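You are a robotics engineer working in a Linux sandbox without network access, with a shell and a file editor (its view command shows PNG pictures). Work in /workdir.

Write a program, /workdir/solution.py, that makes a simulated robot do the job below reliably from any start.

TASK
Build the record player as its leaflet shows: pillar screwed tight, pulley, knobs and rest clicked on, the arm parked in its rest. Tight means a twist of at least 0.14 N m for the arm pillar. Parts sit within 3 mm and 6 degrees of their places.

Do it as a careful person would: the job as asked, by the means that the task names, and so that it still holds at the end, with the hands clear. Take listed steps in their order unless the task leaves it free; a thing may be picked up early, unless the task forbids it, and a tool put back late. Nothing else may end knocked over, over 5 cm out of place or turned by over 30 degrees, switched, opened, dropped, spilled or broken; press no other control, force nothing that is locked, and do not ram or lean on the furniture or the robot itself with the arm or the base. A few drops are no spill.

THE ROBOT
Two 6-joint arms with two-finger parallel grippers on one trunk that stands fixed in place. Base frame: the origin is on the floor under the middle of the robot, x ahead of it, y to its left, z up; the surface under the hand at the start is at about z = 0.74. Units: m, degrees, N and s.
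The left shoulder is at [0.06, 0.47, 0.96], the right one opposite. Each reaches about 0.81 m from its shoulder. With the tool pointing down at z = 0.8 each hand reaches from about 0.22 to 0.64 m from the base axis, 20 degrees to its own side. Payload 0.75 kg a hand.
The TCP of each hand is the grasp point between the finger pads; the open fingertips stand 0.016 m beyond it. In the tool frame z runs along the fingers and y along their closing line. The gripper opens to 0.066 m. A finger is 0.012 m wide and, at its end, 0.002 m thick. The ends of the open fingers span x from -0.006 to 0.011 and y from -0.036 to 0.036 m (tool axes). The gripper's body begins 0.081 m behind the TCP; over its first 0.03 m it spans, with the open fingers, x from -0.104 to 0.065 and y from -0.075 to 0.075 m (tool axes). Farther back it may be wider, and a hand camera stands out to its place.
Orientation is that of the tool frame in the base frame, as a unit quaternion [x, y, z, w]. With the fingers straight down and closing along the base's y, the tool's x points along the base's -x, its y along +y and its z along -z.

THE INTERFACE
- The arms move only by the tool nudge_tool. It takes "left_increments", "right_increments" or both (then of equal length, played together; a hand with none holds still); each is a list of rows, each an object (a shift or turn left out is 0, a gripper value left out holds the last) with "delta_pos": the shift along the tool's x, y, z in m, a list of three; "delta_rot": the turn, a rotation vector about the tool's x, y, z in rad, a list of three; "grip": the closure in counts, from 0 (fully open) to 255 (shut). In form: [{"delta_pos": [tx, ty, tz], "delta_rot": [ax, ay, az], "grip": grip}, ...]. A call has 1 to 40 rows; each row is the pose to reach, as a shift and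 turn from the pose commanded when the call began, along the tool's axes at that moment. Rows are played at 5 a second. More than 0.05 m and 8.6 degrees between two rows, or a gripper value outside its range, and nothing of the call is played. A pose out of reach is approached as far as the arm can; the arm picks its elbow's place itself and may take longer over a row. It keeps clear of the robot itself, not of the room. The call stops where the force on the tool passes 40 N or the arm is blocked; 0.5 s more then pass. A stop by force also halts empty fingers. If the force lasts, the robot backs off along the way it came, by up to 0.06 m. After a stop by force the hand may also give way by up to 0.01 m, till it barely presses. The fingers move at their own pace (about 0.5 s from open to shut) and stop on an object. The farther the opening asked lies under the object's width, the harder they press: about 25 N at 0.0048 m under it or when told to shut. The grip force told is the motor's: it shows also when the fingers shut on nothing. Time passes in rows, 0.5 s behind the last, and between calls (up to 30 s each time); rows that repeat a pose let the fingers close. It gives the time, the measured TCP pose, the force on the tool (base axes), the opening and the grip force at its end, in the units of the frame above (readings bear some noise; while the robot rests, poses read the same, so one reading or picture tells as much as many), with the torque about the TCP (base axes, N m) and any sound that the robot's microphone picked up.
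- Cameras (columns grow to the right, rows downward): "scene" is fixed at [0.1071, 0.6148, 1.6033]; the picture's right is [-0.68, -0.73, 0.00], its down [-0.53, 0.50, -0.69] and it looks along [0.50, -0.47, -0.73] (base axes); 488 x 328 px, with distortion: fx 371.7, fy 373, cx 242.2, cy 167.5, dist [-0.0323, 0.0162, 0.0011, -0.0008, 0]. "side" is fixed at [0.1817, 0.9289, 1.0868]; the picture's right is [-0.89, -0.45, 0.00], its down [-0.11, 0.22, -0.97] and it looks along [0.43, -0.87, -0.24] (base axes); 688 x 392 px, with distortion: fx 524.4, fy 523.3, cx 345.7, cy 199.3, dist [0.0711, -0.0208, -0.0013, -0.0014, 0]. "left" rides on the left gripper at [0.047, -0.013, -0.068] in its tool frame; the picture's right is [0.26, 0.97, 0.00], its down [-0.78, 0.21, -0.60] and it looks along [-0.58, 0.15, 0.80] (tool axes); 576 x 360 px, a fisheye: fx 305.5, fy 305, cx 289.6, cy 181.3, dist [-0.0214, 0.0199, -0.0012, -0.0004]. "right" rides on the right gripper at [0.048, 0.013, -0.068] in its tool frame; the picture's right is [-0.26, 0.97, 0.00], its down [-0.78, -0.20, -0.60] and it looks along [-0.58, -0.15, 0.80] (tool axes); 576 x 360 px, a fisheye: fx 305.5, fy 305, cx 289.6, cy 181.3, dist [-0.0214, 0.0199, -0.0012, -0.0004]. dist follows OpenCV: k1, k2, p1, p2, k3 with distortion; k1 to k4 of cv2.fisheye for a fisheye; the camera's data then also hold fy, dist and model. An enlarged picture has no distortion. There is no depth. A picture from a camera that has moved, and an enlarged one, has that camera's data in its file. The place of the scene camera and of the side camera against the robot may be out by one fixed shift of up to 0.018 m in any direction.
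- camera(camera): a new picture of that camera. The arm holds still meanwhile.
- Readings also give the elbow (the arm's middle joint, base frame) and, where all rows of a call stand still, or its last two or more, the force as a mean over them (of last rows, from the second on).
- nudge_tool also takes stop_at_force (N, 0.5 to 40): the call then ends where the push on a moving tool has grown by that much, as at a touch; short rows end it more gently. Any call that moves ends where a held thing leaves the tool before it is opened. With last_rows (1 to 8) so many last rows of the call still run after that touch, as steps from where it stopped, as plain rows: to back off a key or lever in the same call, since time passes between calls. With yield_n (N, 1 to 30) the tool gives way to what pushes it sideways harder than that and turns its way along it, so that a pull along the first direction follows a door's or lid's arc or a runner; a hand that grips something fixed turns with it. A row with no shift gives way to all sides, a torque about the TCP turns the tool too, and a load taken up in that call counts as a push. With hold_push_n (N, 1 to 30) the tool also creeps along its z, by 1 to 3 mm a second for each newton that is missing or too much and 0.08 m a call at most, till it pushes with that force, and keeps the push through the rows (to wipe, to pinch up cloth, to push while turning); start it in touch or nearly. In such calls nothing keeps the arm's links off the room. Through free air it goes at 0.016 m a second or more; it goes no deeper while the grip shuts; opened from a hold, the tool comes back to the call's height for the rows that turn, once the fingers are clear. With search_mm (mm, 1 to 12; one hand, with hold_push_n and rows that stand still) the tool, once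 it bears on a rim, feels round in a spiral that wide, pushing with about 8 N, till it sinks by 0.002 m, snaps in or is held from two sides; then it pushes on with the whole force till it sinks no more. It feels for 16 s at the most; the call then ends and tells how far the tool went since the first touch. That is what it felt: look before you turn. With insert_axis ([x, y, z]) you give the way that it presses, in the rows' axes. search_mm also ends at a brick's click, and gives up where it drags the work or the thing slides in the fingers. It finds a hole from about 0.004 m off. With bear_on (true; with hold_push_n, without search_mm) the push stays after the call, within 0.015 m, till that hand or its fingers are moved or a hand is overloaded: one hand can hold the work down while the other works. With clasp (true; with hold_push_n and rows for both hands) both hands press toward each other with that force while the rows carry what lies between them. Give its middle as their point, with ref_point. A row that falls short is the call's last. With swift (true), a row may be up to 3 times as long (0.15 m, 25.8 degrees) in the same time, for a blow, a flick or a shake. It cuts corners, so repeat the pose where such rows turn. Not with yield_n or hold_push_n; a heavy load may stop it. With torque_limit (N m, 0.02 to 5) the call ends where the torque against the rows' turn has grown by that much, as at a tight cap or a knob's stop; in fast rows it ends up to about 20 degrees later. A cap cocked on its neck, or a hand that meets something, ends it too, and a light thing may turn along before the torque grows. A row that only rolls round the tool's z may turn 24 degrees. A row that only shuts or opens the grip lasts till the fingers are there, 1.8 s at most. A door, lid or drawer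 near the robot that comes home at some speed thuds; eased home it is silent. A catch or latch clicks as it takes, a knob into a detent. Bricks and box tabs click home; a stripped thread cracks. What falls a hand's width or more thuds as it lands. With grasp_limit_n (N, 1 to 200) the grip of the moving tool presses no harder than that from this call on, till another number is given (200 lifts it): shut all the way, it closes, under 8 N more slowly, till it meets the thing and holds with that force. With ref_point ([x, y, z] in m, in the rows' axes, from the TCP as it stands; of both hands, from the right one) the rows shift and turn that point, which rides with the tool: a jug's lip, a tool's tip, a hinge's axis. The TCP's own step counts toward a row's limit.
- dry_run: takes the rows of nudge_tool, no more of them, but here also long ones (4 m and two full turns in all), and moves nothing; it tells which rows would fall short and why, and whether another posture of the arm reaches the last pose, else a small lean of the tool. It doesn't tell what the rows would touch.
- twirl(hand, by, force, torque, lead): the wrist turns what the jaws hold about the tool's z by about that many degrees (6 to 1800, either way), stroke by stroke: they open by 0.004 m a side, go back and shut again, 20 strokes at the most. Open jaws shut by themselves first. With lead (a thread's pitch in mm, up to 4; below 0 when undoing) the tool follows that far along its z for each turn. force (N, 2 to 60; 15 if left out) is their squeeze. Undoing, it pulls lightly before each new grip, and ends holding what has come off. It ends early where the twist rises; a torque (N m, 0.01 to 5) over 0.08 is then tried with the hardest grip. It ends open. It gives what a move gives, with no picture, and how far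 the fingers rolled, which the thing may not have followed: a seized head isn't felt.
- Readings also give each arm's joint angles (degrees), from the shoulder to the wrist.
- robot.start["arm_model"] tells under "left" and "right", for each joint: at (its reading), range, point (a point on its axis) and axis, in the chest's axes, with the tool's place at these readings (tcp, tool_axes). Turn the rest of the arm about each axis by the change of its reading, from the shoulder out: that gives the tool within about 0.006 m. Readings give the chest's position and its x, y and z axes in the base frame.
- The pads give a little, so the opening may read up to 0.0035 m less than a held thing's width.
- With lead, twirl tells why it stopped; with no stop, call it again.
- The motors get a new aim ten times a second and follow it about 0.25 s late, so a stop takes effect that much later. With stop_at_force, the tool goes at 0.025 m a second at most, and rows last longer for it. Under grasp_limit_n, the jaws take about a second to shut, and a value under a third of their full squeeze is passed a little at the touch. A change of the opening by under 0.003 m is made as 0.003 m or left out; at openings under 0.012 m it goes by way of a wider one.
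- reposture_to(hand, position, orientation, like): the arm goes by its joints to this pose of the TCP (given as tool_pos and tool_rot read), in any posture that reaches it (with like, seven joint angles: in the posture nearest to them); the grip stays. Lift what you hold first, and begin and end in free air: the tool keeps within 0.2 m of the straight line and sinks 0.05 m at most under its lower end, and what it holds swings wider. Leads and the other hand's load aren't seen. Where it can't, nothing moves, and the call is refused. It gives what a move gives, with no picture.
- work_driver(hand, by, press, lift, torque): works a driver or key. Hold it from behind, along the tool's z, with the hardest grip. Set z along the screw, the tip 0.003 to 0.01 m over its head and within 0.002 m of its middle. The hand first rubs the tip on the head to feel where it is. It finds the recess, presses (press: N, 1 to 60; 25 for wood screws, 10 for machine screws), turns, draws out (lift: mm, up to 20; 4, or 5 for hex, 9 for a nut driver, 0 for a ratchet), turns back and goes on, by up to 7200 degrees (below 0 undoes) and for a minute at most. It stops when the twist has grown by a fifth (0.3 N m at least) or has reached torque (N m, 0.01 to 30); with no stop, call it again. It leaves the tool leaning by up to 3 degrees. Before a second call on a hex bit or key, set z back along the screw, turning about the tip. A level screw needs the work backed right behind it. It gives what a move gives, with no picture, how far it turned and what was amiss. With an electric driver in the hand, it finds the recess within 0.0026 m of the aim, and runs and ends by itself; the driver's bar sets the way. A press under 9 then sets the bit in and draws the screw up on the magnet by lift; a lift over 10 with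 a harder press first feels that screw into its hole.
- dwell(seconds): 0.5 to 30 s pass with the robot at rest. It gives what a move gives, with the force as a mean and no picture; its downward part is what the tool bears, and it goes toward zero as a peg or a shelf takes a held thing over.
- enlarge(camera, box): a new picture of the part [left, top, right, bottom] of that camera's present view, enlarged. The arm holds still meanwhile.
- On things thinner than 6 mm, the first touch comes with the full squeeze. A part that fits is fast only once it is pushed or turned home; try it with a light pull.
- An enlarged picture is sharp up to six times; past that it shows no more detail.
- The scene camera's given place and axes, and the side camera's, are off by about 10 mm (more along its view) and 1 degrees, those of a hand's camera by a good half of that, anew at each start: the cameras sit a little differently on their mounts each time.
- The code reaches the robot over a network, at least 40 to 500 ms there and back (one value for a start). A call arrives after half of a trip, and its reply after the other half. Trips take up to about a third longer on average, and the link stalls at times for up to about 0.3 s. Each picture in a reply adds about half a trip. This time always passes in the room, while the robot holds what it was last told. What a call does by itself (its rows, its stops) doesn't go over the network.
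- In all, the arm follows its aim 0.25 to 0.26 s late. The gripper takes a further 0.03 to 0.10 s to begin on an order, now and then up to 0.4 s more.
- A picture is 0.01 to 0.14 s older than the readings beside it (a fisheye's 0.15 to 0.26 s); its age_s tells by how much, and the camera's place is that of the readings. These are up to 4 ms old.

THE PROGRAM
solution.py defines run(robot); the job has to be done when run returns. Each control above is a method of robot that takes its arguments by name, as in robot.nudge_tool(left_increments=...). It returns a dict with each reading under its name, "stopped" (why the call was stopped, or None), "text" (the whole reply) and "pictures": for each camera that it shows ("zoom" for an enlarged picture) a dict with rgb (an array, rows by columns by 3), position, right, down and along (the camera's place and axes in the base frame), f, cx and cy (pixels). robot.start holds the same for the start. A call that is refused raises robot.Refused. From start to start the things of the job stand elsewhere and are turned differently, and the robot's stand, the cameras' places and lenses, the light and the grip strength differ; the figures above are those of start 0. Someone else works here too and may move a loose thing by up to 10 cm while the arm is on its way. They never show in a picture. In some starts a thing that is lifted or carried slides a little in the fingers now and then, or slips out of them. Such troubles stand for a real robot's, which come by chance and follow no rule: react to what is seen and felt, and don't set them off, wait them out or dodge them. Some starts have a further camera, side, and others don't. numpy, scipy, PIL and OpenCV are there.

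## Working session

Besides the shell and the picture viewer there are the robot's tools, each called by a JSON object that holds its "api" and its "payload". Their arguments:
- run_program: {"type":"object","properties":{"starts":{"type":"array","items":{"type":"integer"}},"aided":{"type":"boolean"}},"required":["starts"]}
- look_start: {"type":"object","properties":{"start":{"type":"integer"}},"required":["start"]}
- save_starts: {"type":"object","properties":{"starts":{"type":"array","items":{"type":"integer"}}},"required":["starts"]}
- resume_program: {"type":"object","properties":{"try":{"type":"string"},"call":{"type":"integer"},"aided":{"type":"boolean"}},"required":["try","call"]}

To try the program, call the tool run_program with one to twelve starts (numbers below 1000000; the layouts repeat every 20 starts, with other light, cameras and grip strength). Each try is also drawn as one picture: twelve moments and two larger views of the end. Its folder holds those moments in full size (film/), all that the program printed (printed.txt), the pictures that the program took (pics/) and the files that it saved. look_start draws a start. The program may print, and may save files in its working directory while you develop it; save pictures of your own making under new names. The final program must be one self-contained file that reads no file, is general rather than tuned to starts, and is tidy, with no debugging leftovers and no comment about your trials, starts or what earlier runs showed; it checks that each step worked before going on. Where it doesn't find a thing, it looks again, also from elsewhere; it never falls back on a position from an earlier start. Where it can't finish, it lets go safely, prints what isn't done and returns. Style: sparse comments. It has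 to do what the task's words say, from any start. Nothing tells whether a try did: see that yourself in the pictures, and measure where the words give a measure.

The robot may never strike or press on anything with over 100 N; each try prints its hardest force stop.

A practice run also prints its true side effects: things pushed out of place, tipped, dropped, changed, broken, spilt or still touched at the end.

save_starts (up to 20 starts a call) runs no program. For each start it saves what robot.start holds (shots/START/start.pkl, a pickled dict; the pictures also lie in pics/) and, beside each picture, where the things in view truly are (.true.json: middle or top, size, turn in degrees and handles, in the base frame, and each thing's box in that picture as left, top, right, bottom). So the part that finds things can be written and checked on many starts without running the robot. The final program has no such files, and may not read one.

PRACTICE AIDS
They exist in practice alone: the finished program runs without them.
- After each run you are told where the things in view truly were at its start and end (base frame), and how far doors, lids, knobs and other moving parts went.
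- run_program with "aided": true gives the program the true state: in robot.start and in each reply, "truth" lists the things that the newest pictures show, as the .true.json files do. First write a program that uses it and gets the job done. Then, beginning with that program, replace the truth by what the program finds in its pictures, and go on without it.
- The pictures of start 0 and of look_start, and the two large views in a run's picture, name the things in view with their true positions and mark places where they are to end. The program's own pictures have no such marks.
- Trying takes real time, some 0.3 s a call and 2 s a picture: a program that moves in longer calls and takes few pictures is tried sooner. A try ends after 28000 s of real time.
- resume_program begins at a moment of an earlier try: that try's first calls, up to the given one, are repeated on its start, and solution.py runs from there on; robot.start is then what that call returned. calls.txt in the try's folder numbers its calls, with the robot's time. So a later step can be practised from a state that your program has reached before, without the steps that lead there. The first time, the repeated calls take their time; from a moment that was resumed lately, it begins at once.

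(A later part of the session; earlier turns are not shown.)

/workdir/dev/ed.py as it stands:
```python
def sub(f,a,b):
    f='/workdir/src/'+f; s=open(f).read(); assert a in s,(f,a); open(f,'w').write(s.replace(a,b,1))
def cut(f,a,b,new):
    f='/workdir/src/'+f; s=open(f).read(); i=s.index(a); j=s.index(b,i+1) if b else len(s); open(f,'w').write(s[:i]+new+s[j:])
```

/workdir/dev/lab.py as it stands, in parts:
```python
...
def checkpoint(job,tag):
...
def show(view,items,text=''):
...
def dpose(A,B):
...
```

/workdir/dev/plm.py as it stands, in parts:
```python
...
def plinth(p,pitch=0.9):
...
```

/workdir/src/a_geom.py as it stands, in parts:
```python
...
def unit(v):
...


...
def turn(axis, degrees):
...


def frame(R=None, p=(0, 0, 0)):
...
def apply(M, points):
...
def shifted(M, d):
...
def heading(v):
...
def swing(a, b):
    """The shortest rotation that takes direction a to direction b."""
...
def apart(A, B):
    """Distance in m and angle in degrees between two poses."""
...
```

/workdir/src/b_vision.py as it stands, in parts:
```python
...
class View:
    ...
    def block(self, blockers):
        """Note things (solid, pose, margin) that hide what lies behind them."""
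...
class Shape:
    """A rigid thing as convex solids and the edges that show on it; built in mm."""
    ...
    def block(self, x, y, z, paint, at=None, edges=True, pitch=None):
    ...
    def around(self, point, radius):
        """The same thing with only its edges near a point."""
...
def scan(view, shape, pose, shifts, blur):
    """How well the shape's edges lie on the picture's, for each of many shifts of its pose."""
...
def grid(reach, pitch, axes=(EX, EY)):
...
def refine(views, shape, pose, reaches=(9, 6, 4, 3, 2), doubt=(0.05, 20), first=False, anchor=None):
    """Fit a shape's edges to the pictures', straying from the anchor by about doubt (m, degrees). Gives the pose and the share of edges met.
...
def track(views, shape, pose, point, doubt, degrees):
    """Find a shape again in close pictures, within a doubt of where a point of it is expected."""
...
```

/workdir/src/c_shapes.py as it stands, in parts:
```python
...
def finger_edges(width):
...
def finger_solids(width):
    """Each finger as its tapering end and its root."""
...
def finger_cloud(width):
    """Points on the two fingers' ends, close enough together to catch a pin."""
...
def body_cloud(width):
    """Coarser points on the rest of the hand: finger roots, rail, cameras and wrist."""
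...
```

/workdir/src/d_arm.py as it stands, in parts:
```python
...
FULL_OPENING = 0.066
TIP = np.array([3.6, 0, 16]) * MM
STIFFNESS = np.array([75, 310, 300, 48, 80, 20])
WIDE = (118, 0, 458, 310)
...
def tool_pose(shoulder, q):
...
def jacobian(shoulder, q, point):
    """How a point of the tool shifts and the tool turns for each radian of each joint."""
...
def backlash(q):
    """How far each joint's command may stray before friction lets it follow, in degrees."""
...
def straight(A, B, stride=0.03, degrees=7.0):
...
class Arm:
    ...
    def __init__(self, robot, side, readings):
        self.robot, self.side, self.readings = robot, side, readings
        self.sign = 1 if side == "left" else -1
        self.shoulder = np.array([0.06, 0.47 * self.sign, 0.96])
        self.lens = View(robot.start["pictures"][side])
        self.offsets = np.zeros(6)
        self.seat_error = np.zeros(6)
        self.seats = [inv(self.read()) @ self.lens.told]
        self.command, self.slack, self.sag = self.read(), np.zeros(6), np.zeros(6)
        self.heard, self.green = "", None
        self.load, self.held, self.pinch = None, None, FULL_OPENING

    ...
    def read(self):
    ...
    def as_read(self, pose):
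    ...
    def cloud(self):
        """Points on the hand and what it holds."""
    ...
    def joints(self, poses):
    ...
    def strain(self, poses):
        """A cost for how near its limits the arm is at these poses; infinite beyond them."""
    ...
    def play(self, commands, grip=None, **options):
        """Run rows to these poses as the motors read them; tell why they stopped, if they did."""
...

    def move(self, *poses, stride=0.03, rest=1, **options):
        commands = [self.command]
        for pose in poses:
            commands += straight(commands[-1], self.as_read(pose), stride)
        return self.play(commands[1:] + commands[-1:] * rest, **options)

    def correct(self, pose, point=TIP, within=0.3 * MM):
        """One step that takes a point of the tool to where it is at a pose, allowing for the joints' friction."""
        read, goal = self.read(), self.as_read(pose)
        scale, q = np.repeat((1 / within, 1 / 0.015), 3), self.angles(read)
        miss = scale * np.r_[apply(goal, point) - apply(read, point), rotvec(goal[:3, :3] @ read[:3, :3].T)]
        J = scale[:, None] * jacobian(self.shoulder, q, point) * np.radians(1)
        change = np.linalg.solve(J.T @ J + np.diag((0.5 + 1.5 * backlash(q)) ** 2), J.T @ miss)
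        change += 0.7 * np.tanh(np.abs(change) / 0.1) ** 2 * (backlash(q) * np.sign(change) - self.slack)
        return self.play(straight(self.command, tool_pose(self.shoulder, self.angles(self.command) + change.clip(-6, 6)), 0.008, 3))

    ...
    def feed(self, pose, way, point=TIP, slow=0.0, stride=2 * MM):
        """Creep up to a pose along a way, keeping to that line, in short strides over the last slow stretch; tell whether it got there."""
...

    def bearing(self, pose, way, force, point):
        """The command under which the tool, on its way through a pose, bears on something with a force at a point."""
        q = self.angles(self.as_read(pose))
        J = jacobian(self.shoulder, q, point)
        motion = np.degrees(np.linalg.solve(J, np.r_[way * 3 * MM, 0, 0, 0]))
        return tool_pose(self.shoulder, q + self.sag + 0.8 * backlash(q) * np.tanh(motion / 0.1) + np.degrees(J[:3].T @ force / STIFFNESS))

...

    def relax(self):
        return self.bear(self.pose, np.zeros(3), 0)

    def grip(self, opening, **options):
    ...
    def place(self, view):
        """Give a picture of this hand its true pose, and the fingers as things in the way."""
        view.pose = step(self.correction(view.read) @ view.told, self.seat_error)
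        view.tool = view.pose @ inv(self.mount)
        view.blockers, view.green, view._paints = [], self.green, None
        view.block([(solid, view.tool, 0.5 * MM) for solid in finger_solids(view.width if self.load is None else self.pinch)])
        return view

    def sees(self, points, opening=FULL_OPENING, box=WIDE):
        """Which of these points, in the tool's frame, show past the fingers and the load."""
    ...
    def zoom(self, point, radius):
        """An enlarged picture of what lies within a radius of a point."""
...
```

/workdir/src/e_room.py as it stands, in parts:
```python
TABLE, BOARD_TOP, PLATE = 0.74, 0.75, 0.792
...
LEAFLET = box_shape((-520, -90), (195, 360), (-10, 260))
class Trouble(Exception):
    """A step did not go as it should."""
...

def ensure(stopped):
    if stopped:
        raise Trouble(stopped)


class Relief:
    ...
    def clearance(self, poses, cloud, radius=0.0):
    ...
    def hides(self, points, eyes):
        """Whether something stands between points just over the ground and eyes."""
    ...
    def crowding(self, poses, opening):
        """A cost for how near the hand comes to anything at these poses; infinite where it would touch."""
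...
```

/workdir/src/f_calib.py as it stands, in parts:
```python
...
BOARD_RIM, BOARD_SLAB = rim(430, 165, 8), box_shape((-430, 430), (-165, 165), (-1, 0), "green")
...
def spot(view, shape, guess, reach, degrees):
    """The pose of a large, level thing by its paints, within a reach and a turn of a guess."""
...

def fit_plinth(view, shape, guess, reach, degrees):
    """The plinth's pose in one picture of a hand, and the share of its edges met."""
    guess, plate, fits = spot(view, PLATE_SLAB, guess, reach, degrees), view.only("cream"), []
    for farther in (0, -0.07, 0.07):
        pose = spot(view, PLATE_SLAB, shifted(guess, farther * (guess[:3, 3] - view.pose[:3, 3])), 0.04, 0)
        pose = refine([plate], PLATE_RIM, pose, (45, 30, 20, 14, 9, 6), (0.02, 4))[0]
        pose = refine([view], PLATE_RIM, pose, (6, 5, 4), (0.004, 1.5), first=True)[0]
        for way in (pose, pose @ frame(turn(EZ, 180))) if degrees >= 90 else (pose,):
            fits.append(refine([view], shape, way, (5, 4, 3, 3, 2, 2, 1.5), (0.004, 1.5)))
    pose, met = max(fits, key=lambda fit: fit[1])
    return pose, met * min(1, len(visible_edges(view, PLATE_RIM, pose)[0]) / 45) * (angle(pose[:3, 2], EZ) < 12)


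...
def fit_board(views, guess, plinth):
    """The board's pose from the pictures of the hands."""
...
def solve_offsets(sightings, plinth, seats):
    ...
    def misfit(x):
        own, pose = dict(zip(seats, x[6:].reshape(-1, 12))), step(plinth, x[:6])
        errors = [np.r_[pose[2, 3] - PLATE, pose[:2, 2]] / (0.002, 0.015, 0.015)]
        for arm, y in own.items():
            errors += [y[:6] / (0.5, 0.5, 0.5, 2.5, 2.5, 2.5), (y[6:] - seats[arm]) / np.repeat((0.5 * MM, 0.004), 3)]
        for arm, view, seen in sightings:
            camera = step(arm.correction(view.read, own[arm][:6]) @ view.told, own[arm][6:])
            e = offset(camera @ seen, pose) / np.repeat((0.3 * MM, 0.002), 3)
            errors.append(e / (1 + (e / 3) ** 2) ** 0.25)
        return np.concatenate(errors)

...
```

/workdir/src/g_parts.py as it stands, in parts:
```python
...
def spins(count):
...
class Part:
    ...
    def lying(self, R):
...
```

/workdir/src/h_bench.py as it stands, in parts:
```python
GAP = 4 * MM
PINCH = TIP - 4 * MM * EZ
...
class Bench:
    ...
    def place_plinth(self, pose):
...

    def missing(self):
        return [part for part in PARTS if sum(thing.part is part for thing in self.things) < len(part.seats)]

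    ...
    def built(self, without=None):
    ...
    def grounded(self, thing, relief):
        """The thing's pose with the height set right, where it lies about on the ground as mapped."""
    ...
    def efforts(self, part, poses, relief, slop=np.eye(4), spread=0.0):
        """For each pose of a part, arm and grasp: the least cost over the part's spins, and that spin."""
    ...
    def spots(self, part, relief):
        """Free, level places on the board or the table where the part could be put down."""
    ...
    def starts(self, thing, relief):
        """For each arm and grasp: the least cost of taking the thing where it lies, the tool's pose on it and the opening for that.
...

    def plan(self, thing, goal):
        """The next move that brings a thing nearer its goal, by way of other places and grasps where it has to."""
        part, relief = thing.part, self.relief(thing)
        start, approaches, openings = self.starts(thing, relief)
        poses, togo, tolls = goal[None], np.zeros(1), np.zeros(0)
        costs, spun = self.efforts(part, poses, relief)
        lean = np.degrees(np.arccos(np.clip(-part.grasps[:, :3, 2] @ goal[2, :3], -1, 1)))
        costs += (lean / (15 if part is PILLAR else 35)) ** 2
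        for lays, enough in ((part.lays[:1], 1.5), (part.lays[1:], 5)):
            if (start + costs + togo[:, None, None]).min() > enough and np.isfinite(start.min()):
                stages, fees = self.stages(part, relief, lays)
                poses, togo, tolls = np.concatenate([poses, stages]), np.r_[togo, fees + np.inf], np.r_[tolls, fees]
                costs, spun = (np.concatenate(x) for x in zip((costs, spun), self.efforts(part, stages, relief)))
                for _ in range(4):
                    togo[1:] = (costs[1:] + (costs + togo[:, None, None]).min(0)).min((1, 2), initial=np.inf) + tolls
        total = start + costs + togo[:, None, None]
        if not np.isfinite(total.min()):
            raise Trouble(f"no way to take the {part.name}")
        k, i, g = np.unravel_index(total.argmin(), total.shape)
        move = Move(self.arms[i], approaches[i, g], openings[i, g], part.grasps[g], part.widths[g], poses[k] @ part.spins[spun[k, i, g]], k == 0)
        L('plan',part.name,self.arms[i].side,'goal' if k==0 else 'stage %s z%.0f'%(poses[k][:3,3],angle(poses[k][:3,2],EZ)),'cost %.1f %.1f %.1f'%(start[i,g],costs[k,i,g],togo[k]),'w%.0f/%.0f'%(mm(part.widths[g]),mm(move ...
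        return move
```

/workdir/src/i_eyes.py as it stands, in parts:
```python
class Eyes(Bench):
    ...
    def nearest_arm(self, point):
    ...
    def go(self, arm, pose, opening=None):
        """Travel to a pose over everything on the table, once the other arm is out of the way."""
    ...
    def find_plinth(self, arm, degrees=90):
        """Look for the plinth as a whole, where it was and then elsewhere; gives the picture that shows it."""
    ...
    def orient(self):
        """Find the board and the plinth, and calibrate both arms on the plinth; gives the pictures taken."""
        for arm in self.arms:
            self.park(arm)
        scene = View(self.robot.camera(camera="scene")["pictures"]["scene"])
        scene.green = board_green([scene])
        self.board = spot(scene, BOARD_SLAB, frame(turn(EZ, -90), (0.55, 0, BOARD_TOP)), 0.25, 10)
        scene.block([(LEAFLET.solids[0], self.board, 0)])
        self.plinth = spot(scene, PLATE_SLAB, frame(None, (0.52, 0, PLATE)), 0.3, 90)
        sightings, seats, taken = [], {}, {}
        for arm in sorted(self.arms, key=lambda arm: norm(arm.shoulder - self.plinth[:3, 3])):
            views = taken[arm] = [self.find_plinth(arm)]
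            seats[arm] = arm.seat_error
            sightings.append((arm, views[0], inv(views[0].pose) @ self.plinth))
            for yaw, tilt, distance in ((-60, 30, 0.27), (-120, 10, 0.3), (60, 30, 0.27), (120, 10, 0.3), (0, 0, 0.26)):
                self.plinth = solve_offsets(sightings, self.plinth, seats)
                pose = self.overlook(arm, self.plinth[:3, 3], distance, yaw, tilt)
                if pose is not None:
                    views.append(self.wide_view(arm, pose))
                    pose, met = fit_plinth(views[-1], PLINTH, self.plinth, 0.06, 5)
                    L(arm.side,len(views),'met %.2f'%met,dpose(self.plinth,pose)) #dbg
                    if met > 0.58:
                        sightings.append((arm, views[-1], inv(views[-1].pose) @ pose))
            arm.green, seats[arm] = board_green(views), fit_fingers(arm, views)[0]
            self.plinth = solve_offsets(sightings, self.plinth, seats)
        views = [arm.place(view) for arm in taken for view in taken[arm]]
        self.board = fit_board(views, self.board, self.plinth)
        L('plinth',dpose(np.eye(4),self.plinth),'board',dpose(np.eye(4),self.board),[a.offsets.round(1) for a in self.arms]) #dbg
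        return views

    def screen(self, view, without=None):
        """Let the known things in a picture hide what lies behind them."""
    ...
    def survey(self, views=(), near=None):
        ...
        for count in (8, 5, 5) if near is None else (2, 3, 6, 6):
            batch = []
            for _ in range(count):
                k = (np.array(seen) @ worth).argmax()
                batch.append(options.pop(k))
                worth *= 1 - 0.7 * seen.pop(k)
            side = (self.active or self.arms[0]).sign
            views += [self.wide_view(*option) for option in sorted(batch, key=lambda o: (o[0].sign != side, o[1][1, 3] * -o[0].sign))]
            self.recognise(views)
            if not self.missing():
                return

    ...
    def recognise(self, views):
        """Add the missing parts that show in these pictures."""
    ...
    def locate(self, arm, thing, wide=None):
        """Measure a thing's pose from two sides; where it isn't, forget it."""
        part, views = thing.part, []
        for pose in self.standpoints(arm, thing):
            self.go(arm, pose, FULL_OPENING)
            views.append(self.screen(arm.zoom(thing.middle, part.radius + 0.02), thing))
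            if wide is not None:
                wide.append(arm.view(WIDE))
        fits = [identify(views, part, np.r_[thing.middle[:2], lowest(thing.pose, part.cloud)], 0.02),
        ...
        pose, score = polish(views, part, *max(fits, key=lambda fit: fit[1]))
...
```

View /workdir/pics/m.png

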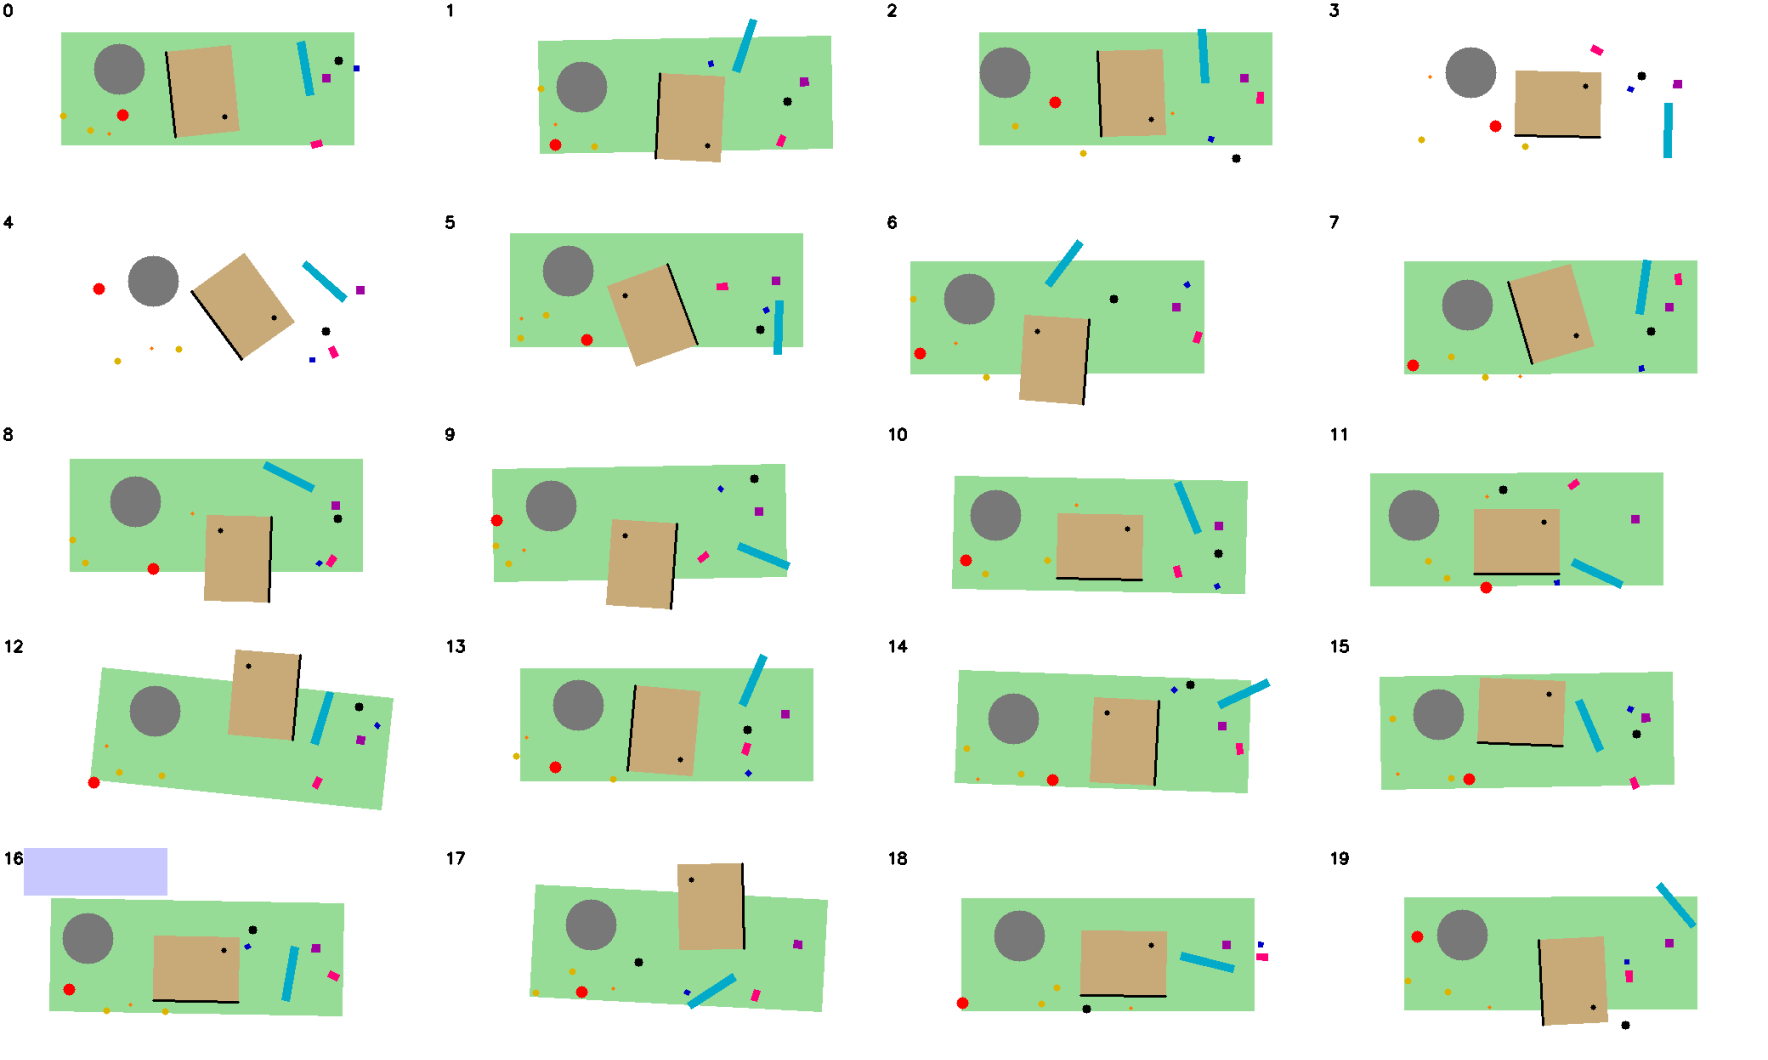

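```bash
cd /workdir && mkdir -p bak/1820 && cp src/* bak/1820/ && cat > /tmp/e1.py <<'E'
exec(open('/workdir/dev/ed.py').read())
sub('f_calib.py',"/ (0.002, 0.015, 0.015)]","/ (0.0008, 0.015, 0.015)]")
sub('i_eyes.py',"""        self.board = spot(scene, BOARD_SLAB, frame(turn(EZ, -90), (0.55, 0, BOARD_TOP)), 0.25, 10)
        scene.block([(LEAFLET.solids[0], self.board, 0)])
""","""        self.board = spot_board(scene)
        scene.block([(LEAFLET.solids[0], self.board, 0)])
""")
sub('f_calib.py',"def fit_plinth(",'''def spot_board(scene):
    """The board's pose from afar; what is neither green nor bare table may be hiding it."""
    view, paints = copy.copy(scene), scene.paints()
    view._paints = {**paints, "open": cv2.add(paints["green"], paints["wood"]), **dict.fromkeys(("grey", "red", "brass"), 0 * paints["green"])}
    return spot(view, BOARD_SLAB, frame(turn(EZ, -90), (0.55, 0, BOARD_TOP)), 0.2, 10)


def fit_plinth(''')
sub('i_eyes.py',"""            self.recognise(views)
""","""            if not self.things:
                self.board = fit_board(views, self.board, self.plinth)
            self.recognise(views)
""")
sub('i_eyes.py','"""Measure a thing\'s pose from two sides; where it isn\'t, forget it."""','"""Measure a thing\'s pose from two sides."""')
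sub('d_arm.py',"        self.load, self.held, self.pinch = None, None, FULL_OPENING","        self.load, self.held, self.pinch = None, None, FULL_OPENING")
cut('d_arm.py',"    def bearing(self","    def relax(self",'''    def bearing(self, pose, ahead, force, point):
        """The command under which the tool, on its way through a pose to one ahead, bears on something with a force at a point."""
        q, onward = (self.angles(self.as_read(M)) for M in (pose, ahead))
        load = np.degrees(jacobian(self.shoulder, q, point)[:3].T @ force / STIFFNESS)
        return tool_pose(self.shoulder, q + self.sag + 0.8 * backlash(q) * np.tanh((onward - q) / 0.1) + load)

    def bear(self, pose, way, force, point=TIP, stir=0.0, **options):
        """Push along a way from a pose; with stir, feel round in circles of that width meanwhile."""
        commands = straight(self.command, self.bearing(pose, shifted(pose, 3 * MM * way), way * force, point), 0.005, 3)
        across = swing(EZ, way if way[2] > 0 else -way)
        for t in np.arange(1, 19) if stir else ():
            d = across @ (np.cos(t), np.sin(t), 0) * min(t / 9, (18 - t) / 4, 1)
            there = shifted(pose, d * stir)
            commands.append(self.bearing(there, shifted(there, 3 * MM * (way + d)), (way + 0.4 * d) * force, point))
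        return self.play(commands + commands[-1:], **options)

    def follow(self, poses, force, point=TIP, **options):
        """Go along a path of near poses, bearing on something with a force."""
        commands = [self.command]
        for pose, ahead in zip(poses, poses[1:]):
            commands += straight(commands[-1], self.bearing(pose, ahead, force, point), 0.015, 8.4)
        return self.play(commands[1:] + commands[-1:], **options)

''')
cut('d_arm.py',"    def move(self","    def correct(self","")
sub('d_arm.py',"""        view.block([(solid, view.tool, 0.5 * MM) for solid in finger_solids(view.width if self.load is None else self.pinch)])
""","""        view.block([(solid, view.tool, 0.5 * MM) for solid in finger_solids(view.width if self.load is None else self.pinch)])
""")
# planner: several goals
cut('h_bench.py',"    def plan(self, thing, goal):","        for lays, enough in",'''    def plan(self, thing, poses):
        """The next move that brings a thing nearer one of these poses, by way of other places and grasps where it has to."""
        part, relief, goals = thing.part, self.relief(thing), len(poses)
        start, approaches, openings = self.starts(thing, relief)
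        togo, tolls = np.zeros(goals), np.zeros(0)
        costs, spun = self.efforts(part, poses, relief)
        lean = np.degrees(np.arccos(np.clip(-poses[:, None, 2, :3] @ part.grasps[:, :3, 2].T, -1, 1)))
        costs += (lean / (15 if part is PILLAR else 35)) ** 2
''')
sub('h_bench.py',"togo[1:] = (costs[1:] +","togo[goals:] = (costs[goals:] +")
sub('h_bench.py',"spun[k, i, g]], k == 0)","spun[k, i, g]], k < goals)")
sub('h_bench.py',"'goal' if k==0","'goal' if k<goals")
sub('h_bench.py','''            raise Trouble(f"no way to take the {part.name}")''','''            raise Stuck(thing)''')
sub('e_room.py','''def ensure(''','''class Stuck(Trouble):
    """No grasp gets a thing to where it belongs."""

    def __init__(self, thing):
        super().__init__(f"there is no way to take the {thing.part.name}")
        self.thing = thing


def ensure(''')
sub('h_bench.py','''    def missing(self):''','''    def loose(self):
        return [thing for thing in self.things if thing.seat is None]

    def missing(self):''')
E
python /tmp/e1.py
cat > src/j_hands.py <<'E'
class Hands(Eyes):
    """Taking things and putting them down."""

    def seize(self, move, shape, pose, middle, radius, relief, sunk=0.0):
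        """Come up to something, look once more, and shut the fingers on it. Gives its pose."""
        arm, wide = move.arm, min(FULL_OPENING, move.opening + 0.022)
        mapped = shifted(pose @ move.approach, sunk * EZ)
        backs = np.array([frame(None, -d * EZ) for d in np.arange(0.032, 0.09, 0.01)])
        clear = relief.clearance(mapped @ backs, np.vstack([finger_cloud(wide), body_cloud(wide)]), 8 * MM) > 0.012
        self.go(arm, pose @ move.approach @ backs[clear.argmax()], wide)
        view = arm.zoom(apply(pose, middle), radius + 0.008)
        found, met = track([view], shape, pose, middle, 0.006, 2)
        L('pregrasp met %.2f'%met,dpose(pose,found),show(view,[(shape,found)],'pre')) #dbg
        if met < 0.5:
            raise Trouble("what the hand was to take is not there")
        tool, roomy = found @ move.approach, np.isfinite(relief.crowding(mapped, move.opening + 2 * GAP))
        arm.grip(min(FULL_OPENING, move.opening + (2.2 if roomy else 0.4) * GAP))
        arrived = arm.feed(tool, tool[:3, 2], slow=4 * MM, stride=2.5 * MM)
        L('at grasp',arrived,dpose(tool,arm.pose)) #dbg
        if not arrived and arm.miss(tool) @ tool[:3, 2] > 3.5 * MM:
            raise Trouble("the fingers are blocked")
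        self.clench(arm, move.width)
        return found

    @staticmethod
    def clench(arm, width):
        arm.grip(0)
        if abs(arm.grip(0) + MM - width) > 2.5 * MM:
            raise Trouble("the grasp has missed")

    def pick(self, thing, move):
        arm, part, relief = move.arm, thing.part, self.relief(thing)
        sunk = (self.grounded(thing, relief) - thing.pose)[2, 3]
        thing.pose = self.seize(move, part.shape, thing.pose, part.middle, part.radius, relief, sunk)
        astray = arm.miss(thing.pose @ move.approach) @ arm.pose[:3, :3] * (1, 0, 1)
        arm.load, arm.pinch, arm.held = thing, move.width, shifted(inv(move.grasp), astray)
        ensure(arm.bear(shifted(arm.pose, 0.03 * EZ), EZ, 0))
        self.gauge(arm)

    def gauge(self, arm):
        """Measure how the load sits in the fingers; it can only have slid and turned between the pads."""
        part, pads = arm.load.part, frame(None, PINCH)
        view = arm.zoom(apply(arm.pose @ arm.held, part.middle), part.radius + 0.008)
        shape, best = Shape().add(part.shape, inv(pads) @ arm.held), (None, 0)
        for doubt, degrees in ((0.003, 0), (0.009, 0), (0.009, 12), (0.009, -12), (0.009, 25), (0.009, -25)):
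            guess = view.tool @ pads @ frame(turn(EY, degrees))
            shifts = grid(doubt, 0.5 * MM, guess[:3, [0, 2]].T)
            start = shifted(guess, shifts[scan(view, shape, guess, shifts, 3).argmax()])
            fit = refine([view], shape, start, (14, 10, 8, 6, 4), ((doubt / 3, 0.5 * MM, doubt / 3), (2, 4, 2)), anchor=guess)
            best = max(best, fit, key=lambda fit: fit[1])
            if best[1] > 0.68:
                break
        L('held met %.2f'%best[1],dpose(view.tool@pads,best[0]) if best[1] else '','w',arm['width'],show(view,[(shape,best[0] if best[1] else view.tool@pads),(finger_edges(arm.pinch),view.tool)],'held')) #dbg
        if best[1] < 0.45 or not self.holds(arm):
            raise Trouble(f"the {part.name} has slipped")
        arm.held = inv(view.tool) @ best[0] @ inv(pads) @ arm.held

    @staticmethod
    def holds(arm):
        return arm["width"] > arm.pinch - 4 * MM

    def lay(self, arm, end, checked=True):
        """Put the load down, by feel."""
        self.go(arm, shifted(end @ inv(arm.held), 0.022 * EZ))
        if checked:
            self.gauge(arm)
        arm.feed(shifted(end @ inv(arm.held), -8 * MM * EZ), -EZ, apply(arm.held, arm.load.part.middle), slow=0.013)
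        self.release(arm)

    def shed(self, arm):
        """Put the load down on any free place, lying as it lay."""
        thing, relief = arm.load, self.relief(arm.load)
        lay = thing.part.lying(thing.pose[:3, :3])
        ends = np.array([frame(spun[:3, :3], spot) @ lay for spot in self.spots(thing.part, relief) for spun in spins(24)]).reshape(-1, 4, 4)
        tools = ends @ inv(arm.held)
        cost = arm.strain(tools) + relief.crowding(shifted_all(tools, 2 * MM * EZ), arm.pinch + 2 * GAP) + 5 * norm(tools[:, :3, 3] - arm.pose[:3, 3], axis=1)
        self.lay(arm, ends[cost.argmin()] if np.isfinite(cost.min(initial=np.inf)) else thing.pose, False)

    def release(self, arm):
        """Ease off, open and draw back."""
        arm.relax()
        relief, width = self.relief(arm.load), float(arm["width"]) + MM
        if arm.load is not None:
            arm.load.pose, arm.load = arm.pose @ arm.held, None
        roomy = np.isfinite(relief.crowding(shifted(arm.pose, 3 * MM * EZ), width + 4 * GAP))
        arm.grip(min(FULL_OPENING, width + (4.2 if roomy else 2.4) * GAP))
        back = -arm.pose[:3, 2]
        arm.bear(shifted(arm.pose, 0.035 * back), back, 0)

    def take(self, thing, goals):
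        """Measure a thing and pick it up for the next move toward one of the poses that goals() gives."""
        arm = self.nearest_arm(thing.middle)
        self.locate(arm, thing)
        move = self.plan(thing, goals())
        if move.arm is not arm:
            self.locate(move.arm, thing)
            move = self.plan(thing, goals())
        self.pick(thing, move)
        return move
E
sed -i 's/shifted_all(tools, 2 \* MM \* EZ)/frame(None, 2 * MM * EZ) @ tools/' src/j_hands.py
cat > src/k_fit.py <<'E'
TIGHT = 0.2


class Fitter(Hands):
    """Putting parts onto the plinth."""

    def peeks(self, arm, tool, target):
        """Two poses near a tool pose from which the camera sees a target past the load."""
        relief = self.relief(arm.load)
        shifts = np.array([(x, y, z) for x, y in grid(0.15, 0.025)[:, :2] for z in (0.012, 0.03, 0.05)])
        poses = np.array([shifted(tool, shift) for shift in shifts])
        cost = arm.strain(poses) + norm(shifts, axis=1) / 0.03 + np.where(relief.clearance(poses, arm.cloud(), 0.012) > 0.014, 0, np.inf)
        seen = arm.sees(apply(inv(tool), target + 5 * MM * AXES - shifts[:, None]), arm.pinch, (25, 25, 550, 335))
        eyes = (poses @ arm.mount)[:, :3, 3]
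        rays = unit(eyes - target)
        cost += 12 * (1 - seen.mean(1)) + 6 * relief.hides(target + 4 * MM * EZ, eyes)
        pairs = cost[:, None] + cost + np.maximum(0, 22 - np.degrees(np.arccos(np.clip(rays @ rays.T, -1, 1)))) / 3
        if not np.isfinite(pairs.min()):
            raise Trouble("the place cannot be seen")
        return sorted(poses[list(np.unravel_index(pairs.argmin(), pairs.shape))], key=lambda pose: -apart(pose, tool)[0])

    def aim(self, arm, seat):
        """Measure the host from near where the hand will work, and the load once more; gives the host's pose."""
        part = arm.load.part
        host, mouth = self.host(part), seat[:3, 3] - part.way * part.depth
        target = seat[:3, 3] if part is TONE_ARM else mouth
        close, wide = [], []
        for pose in self.peeks(arm, host @ frame(seat[:3, :3], mouth) @ inv(arm.held), apply(host, target)):
            self.go(arm, pose)
            close.append(arm.zoom(apply(host, target), 0.032))
            wide.append(arm.view(WIDE))
            for view in (close[-1], wide[-1]):
                view.block([(solid, view.tool @ arm.held, 1.5 * MM) for solid in part.shape.solids])
        self.gauge(arm)
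        if not self.refit_plinth(wide):
            raise Trouble("the plinth is not where it was")
        host, near = self.host(part), (self.built() if part.host is None else part.host.shape).around(target, 0.03)
        pose, met = track(close, near, host, target, 0.005, 0.15 if part.host is None else 1)
        L('aim met %.2f'%met,mm(apply(pose,target)-apply(host,target)),dpose(host,pose),[show(v,[(near,pose)],'aim') for v in close]) #dbg
        if met < 0.4:
            raise Trouble(f"the place for the {part.name} does not show")
        return pose

    def refit_plinth(self, views):
        shape = self.built()
        pose = refine(views, shape, self.plinth, (8, 6, 4, 3, 2), (0.002, 0.5))[0]
        met = np.mean([refine([view], shape, pose, (3, 2), (0.3 * MM, 0.1))[1] for view in views])
        L('plinth met %.2f'%met,dpose(self.plinth,pose),[show(v,[(shape,pose)],'plinth') for v in views[:1]]) #dbg
        if met > 0.42:
            self.place_plinth(pose)
        return met > 0.42

    def enter(self, arm, home, way, depth, lead_in):
        """Bring the load's mouth over its pin and feel it on; tell whether it went."""
        mouth, across = arm.held[:3, 3], swing(EZ, way * np.sign(way[2] + 1e-9))
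        self.go(arm, shifted(home, -way * (depth + 0.016) + 0.004 * EZ))
        for x, y in ((0, 0), (1, 0), (-0.5, 0.87), (-0.5, -0.87)):
            line = shifted(home, across @ (x, y, 0) * 1.3 * MM)
            arm.feed(shifted(line, -way * (depth - lead_in - MM)), way, mouth, slow=lead_in + 6 * MM)
            self.where(arm,home,way,'  fed') #dbg
            for force in (2, 4):
                left = arm.miss(line, mouth) @ way
                if left > depth - lead_in:
                    ensure(arm.bear(shifted(line, -way * (left - MM)), way, force, mouth, stir=1.2 * MM))
                    self.where(arm,home,way,'  stirred') #dbg
            miss = arm.miss(home, mouth)
            if miss @ way < depth - lead_in and norm(np.cross(miss, way)) < 3 * MM:
                return True
            ensure(arm.bear(shifted(line, -way * (depth + 0.01)), -way, 0, mouth))
        return False

    def push_home(self, arm, home, way):
        """Push along the line on which the load went on, harder and harder, till it clicks or is home; tell whether it did."""
        part, mouth = arm.load.part, arm.held[:3, 3]
        miss = arm.miss(home, mouth)
        line, arm.heard = shifted(home, way * (miss @ way) - miss), ""
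        for force in (2, 4, 6, 9, 13, 17, 21, 25, 29, 33) if part.clicks else (2, 4, 6, 9, 12, 15):
            for _ in range(12):
                left = arm.miss(line, mouth) @ way
                stopped = arm.bear(shifted(line, -way * (left - np.clip(left, 0, 3 * MM))), way, force, mouth, stir=0.5 * MM * (force == 6 and left > 4 * MM))
                self.where(arm,home,way,'  push %d'%force) #dbg
                now = arm.miss(line, mouth) @ way
                if "snap" in arm.heard or stopped or now < -4 * MM:
                    return "snap" in arm.heard
                if left - now < MM:
                    break
            if force >= 6 and not part.clicks and now < 1.5 * MM:
                return True
        return False

    def where(self,a,home,way,tag): #dbg
        m=a.miss(home,a.held[:3,3]); L(tag,'left',mm(m@way),'side',mm(m-way*(m@way)),'ang %.1f'%apart(home,a.pose)[1],'F',a['force'],'T',a['torque'],'w',a['width'],a.heard,self.robot.n) #dbg

    def strokes(self, arm, axis, tool, relief):
        """How far the hand on the pillar can turn back, and forward, about an axis."""
        turned = axis @ np.array([frame(turn(EZ, -a)) for a in np.arange(-330, 331, 10)]) @ inv(axis) @ tool
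        free = (arm.strain(turned) < 1.2) & np.isfinite(relief.crowding(frame(None, 2 * MM * EZ) @ turned, 0.022 + 3 * GAP))
        smooth = np.abs(np.diff(arm.joints(turned)[0][:, 5])) < 40
        return 10 * np.cumprod(free[32::-1] & smooth[32::-1]).sum(), 10 * np.cumprod(free[34:] & smooth[33:]).sum()

    @staticmethod
    def wind(axis, tool, degrees, pace, lead):
        """The path of a tool turned clockwise about an axis, with one pose more."""
        angles = np.linspace(0, degrees, int(abs(degrees) / pace) + 2)
        return [axis @ frame(turn(EZ, -a), -a / 360 * lead * EZ) @ inv(axis) @ tool for a in [*angles[1:], degrees + angles[1]]]

    def screw(self, arm, axis):
        """Turn the pillar down its stud, stroke by stroke, till the twist rises at the seat; tell whether it did."""
        relief, stops = self.relief(arm.load), 0
        arm.heard = ""
        for _ in range(40):
            height = apply(inv(axis) @ arm.pose, arm.held[:3, 3])[2]
            tool = axis @ frame(turn(EZ, heading((inv(axis) @ arm.pose @ arm.held)[:3, 0])), height * EZ) @ inv(arm.held)
            back, forward = self.strokes(arm, axis, tool, relief)
            L('  stroke h',mm(height),back,forward,dpose(tool,arm.pose),'T',arm['torque'],'F',arm['force'],'w',arm['width'],arm.heard,self.robot.n) #dbg
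            if forward > min(back, 25):
                degrees = min(forward, max(90, (height - 2 * MM) / LEAD * 360))
                stopped = arm.follow(self.wind(axis, tool, degrees, 8 if height > 2.6 * MM else 3, LEAD), -2 * axis[:3, 2], arm.held[:3, 3], torque_limit=TIGHT)
                stops = stops + 1 if stopped and apart(tool, arm.pose)[1] < 12 else int(bool(stopped))
                L('   stop',stopped,'by %.1f'%apart(tool,arm.pose)[1]) if stopped else 0 #dbg
                if not self.holds(arm) or stops == 2:
                    return self.holds(arm)
                if stopped:
                    arm.relax()
            else:
                path = self.wind(axis, tool, -back, 8, 0)
                arm.relax()
                arm.grip(arm.pinch + 4 * GAP)
                ensure(arm.follow(path, np.zeros(3)))
                for _ in range(4):
                    if norm(arm.miss(path[-2])) > 0.8 * MM:
                        ensure(arm.correct(path[-2]))
                self.clench(arm, arm.pinch)
                arm.held = shifted(arm.held, arm.miss(path[-2], arm.held[:3, 3]) @ arm.pose[:3, :3] * (1, 0, 1))
        return False

    def mount(self, arm, seat):
        """Put the load into a seat on its host and let go; tell whether it was felt to go home."""
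        part = arm.load.part
        if part is PILLAR:
            relief, axis = self.relief(arm.load), self.plinth @ seat
            seat = seat @ frame(turn(EZ, self.strokes(arm, axis, shifted(axis @ inv(arm.held), 7 * MM * EZ), relief)[0] - 10))
        for _ in range(2):
            host = self.aim(arm, seat)
            home, way = host @ seat @ inv(arm.held), host[:3, :3] @ part.way
            if self.enter(arm, home, way, part.depth, 1.5 * MM if part is PILLAR else 3 * MM):
                checkpoint(self,'entered') #dbg
                done = self.screw(arm, host @ seat) if part is PILLAR else self.push_home(arm, home, way)
                self.release(arm)
                return done
        raise Trouble(f"the {part.name} does not go onto its place")

    def inspect(self, arm, thing, seat):
        """Look whether a part is in its seat, and note it as fitted or loose."""
        part, wide = thing.part, []
        thing.seat = None
        self.locate(arm, thing, wide)
        if not self.refit_plinth([self.screen(view) for view in wide] and wide):
            self.find_plinth(arm)
        found = inv(self.host(part)) @ thing.pose
        L('SEAT',part.name,mm(found[:3,3]),mm(found[:3,3]-seat[:3,3]),'%.1f deg'%part.turned(found,seat)) #dbg
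        if norm(found[:3, 3] - seat[:3, 3]) < 2.3 * MM and part.turned(found, seat) < 5:
            thing.seat = inv(self.plinth) @ thing.pose
        return thing.seat is not None

    def fit(self, thing, seat):
        """Bring a loose part into its seat."""
        part = thing.part
        for _ in range(5):
            move = self.take(thing, lambda: (self.host(part) @ seat)[None])
            if move.final:
                break
            if part is TONE_ARM and move.end[2, 3] > PLATE:
                self.mount(move.arm, inv(self.plinth) @ move.end)
            else:
                self.lay(move.arm, move.end)
            checkpoint(self,'staged') #dbg
        else:
            raise Trouble(f"the {part.name} does not come to lie as it should")
        checkpoint(self,'picked') #dbg
        done = self.mount(move.arm, inv(self.host(part)) @ move.end)
        if done and part.clicks:
            thing.seat = seat
            self.place_plinth(self.plinth)
        elif not self.inspect(move.arm, thing, seat) or (not done and (part.clicks or part is PILLAR)):
            thing.seat = None
            raise Trouble(f"the {part.name} is not home")
E
sed -i 's/self.refit_plinth(\[self.screen(view) for view in wide\] and wide)/self.refit_plinth(wide)/' src/k_fit.py
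```

```text
(no output)
```

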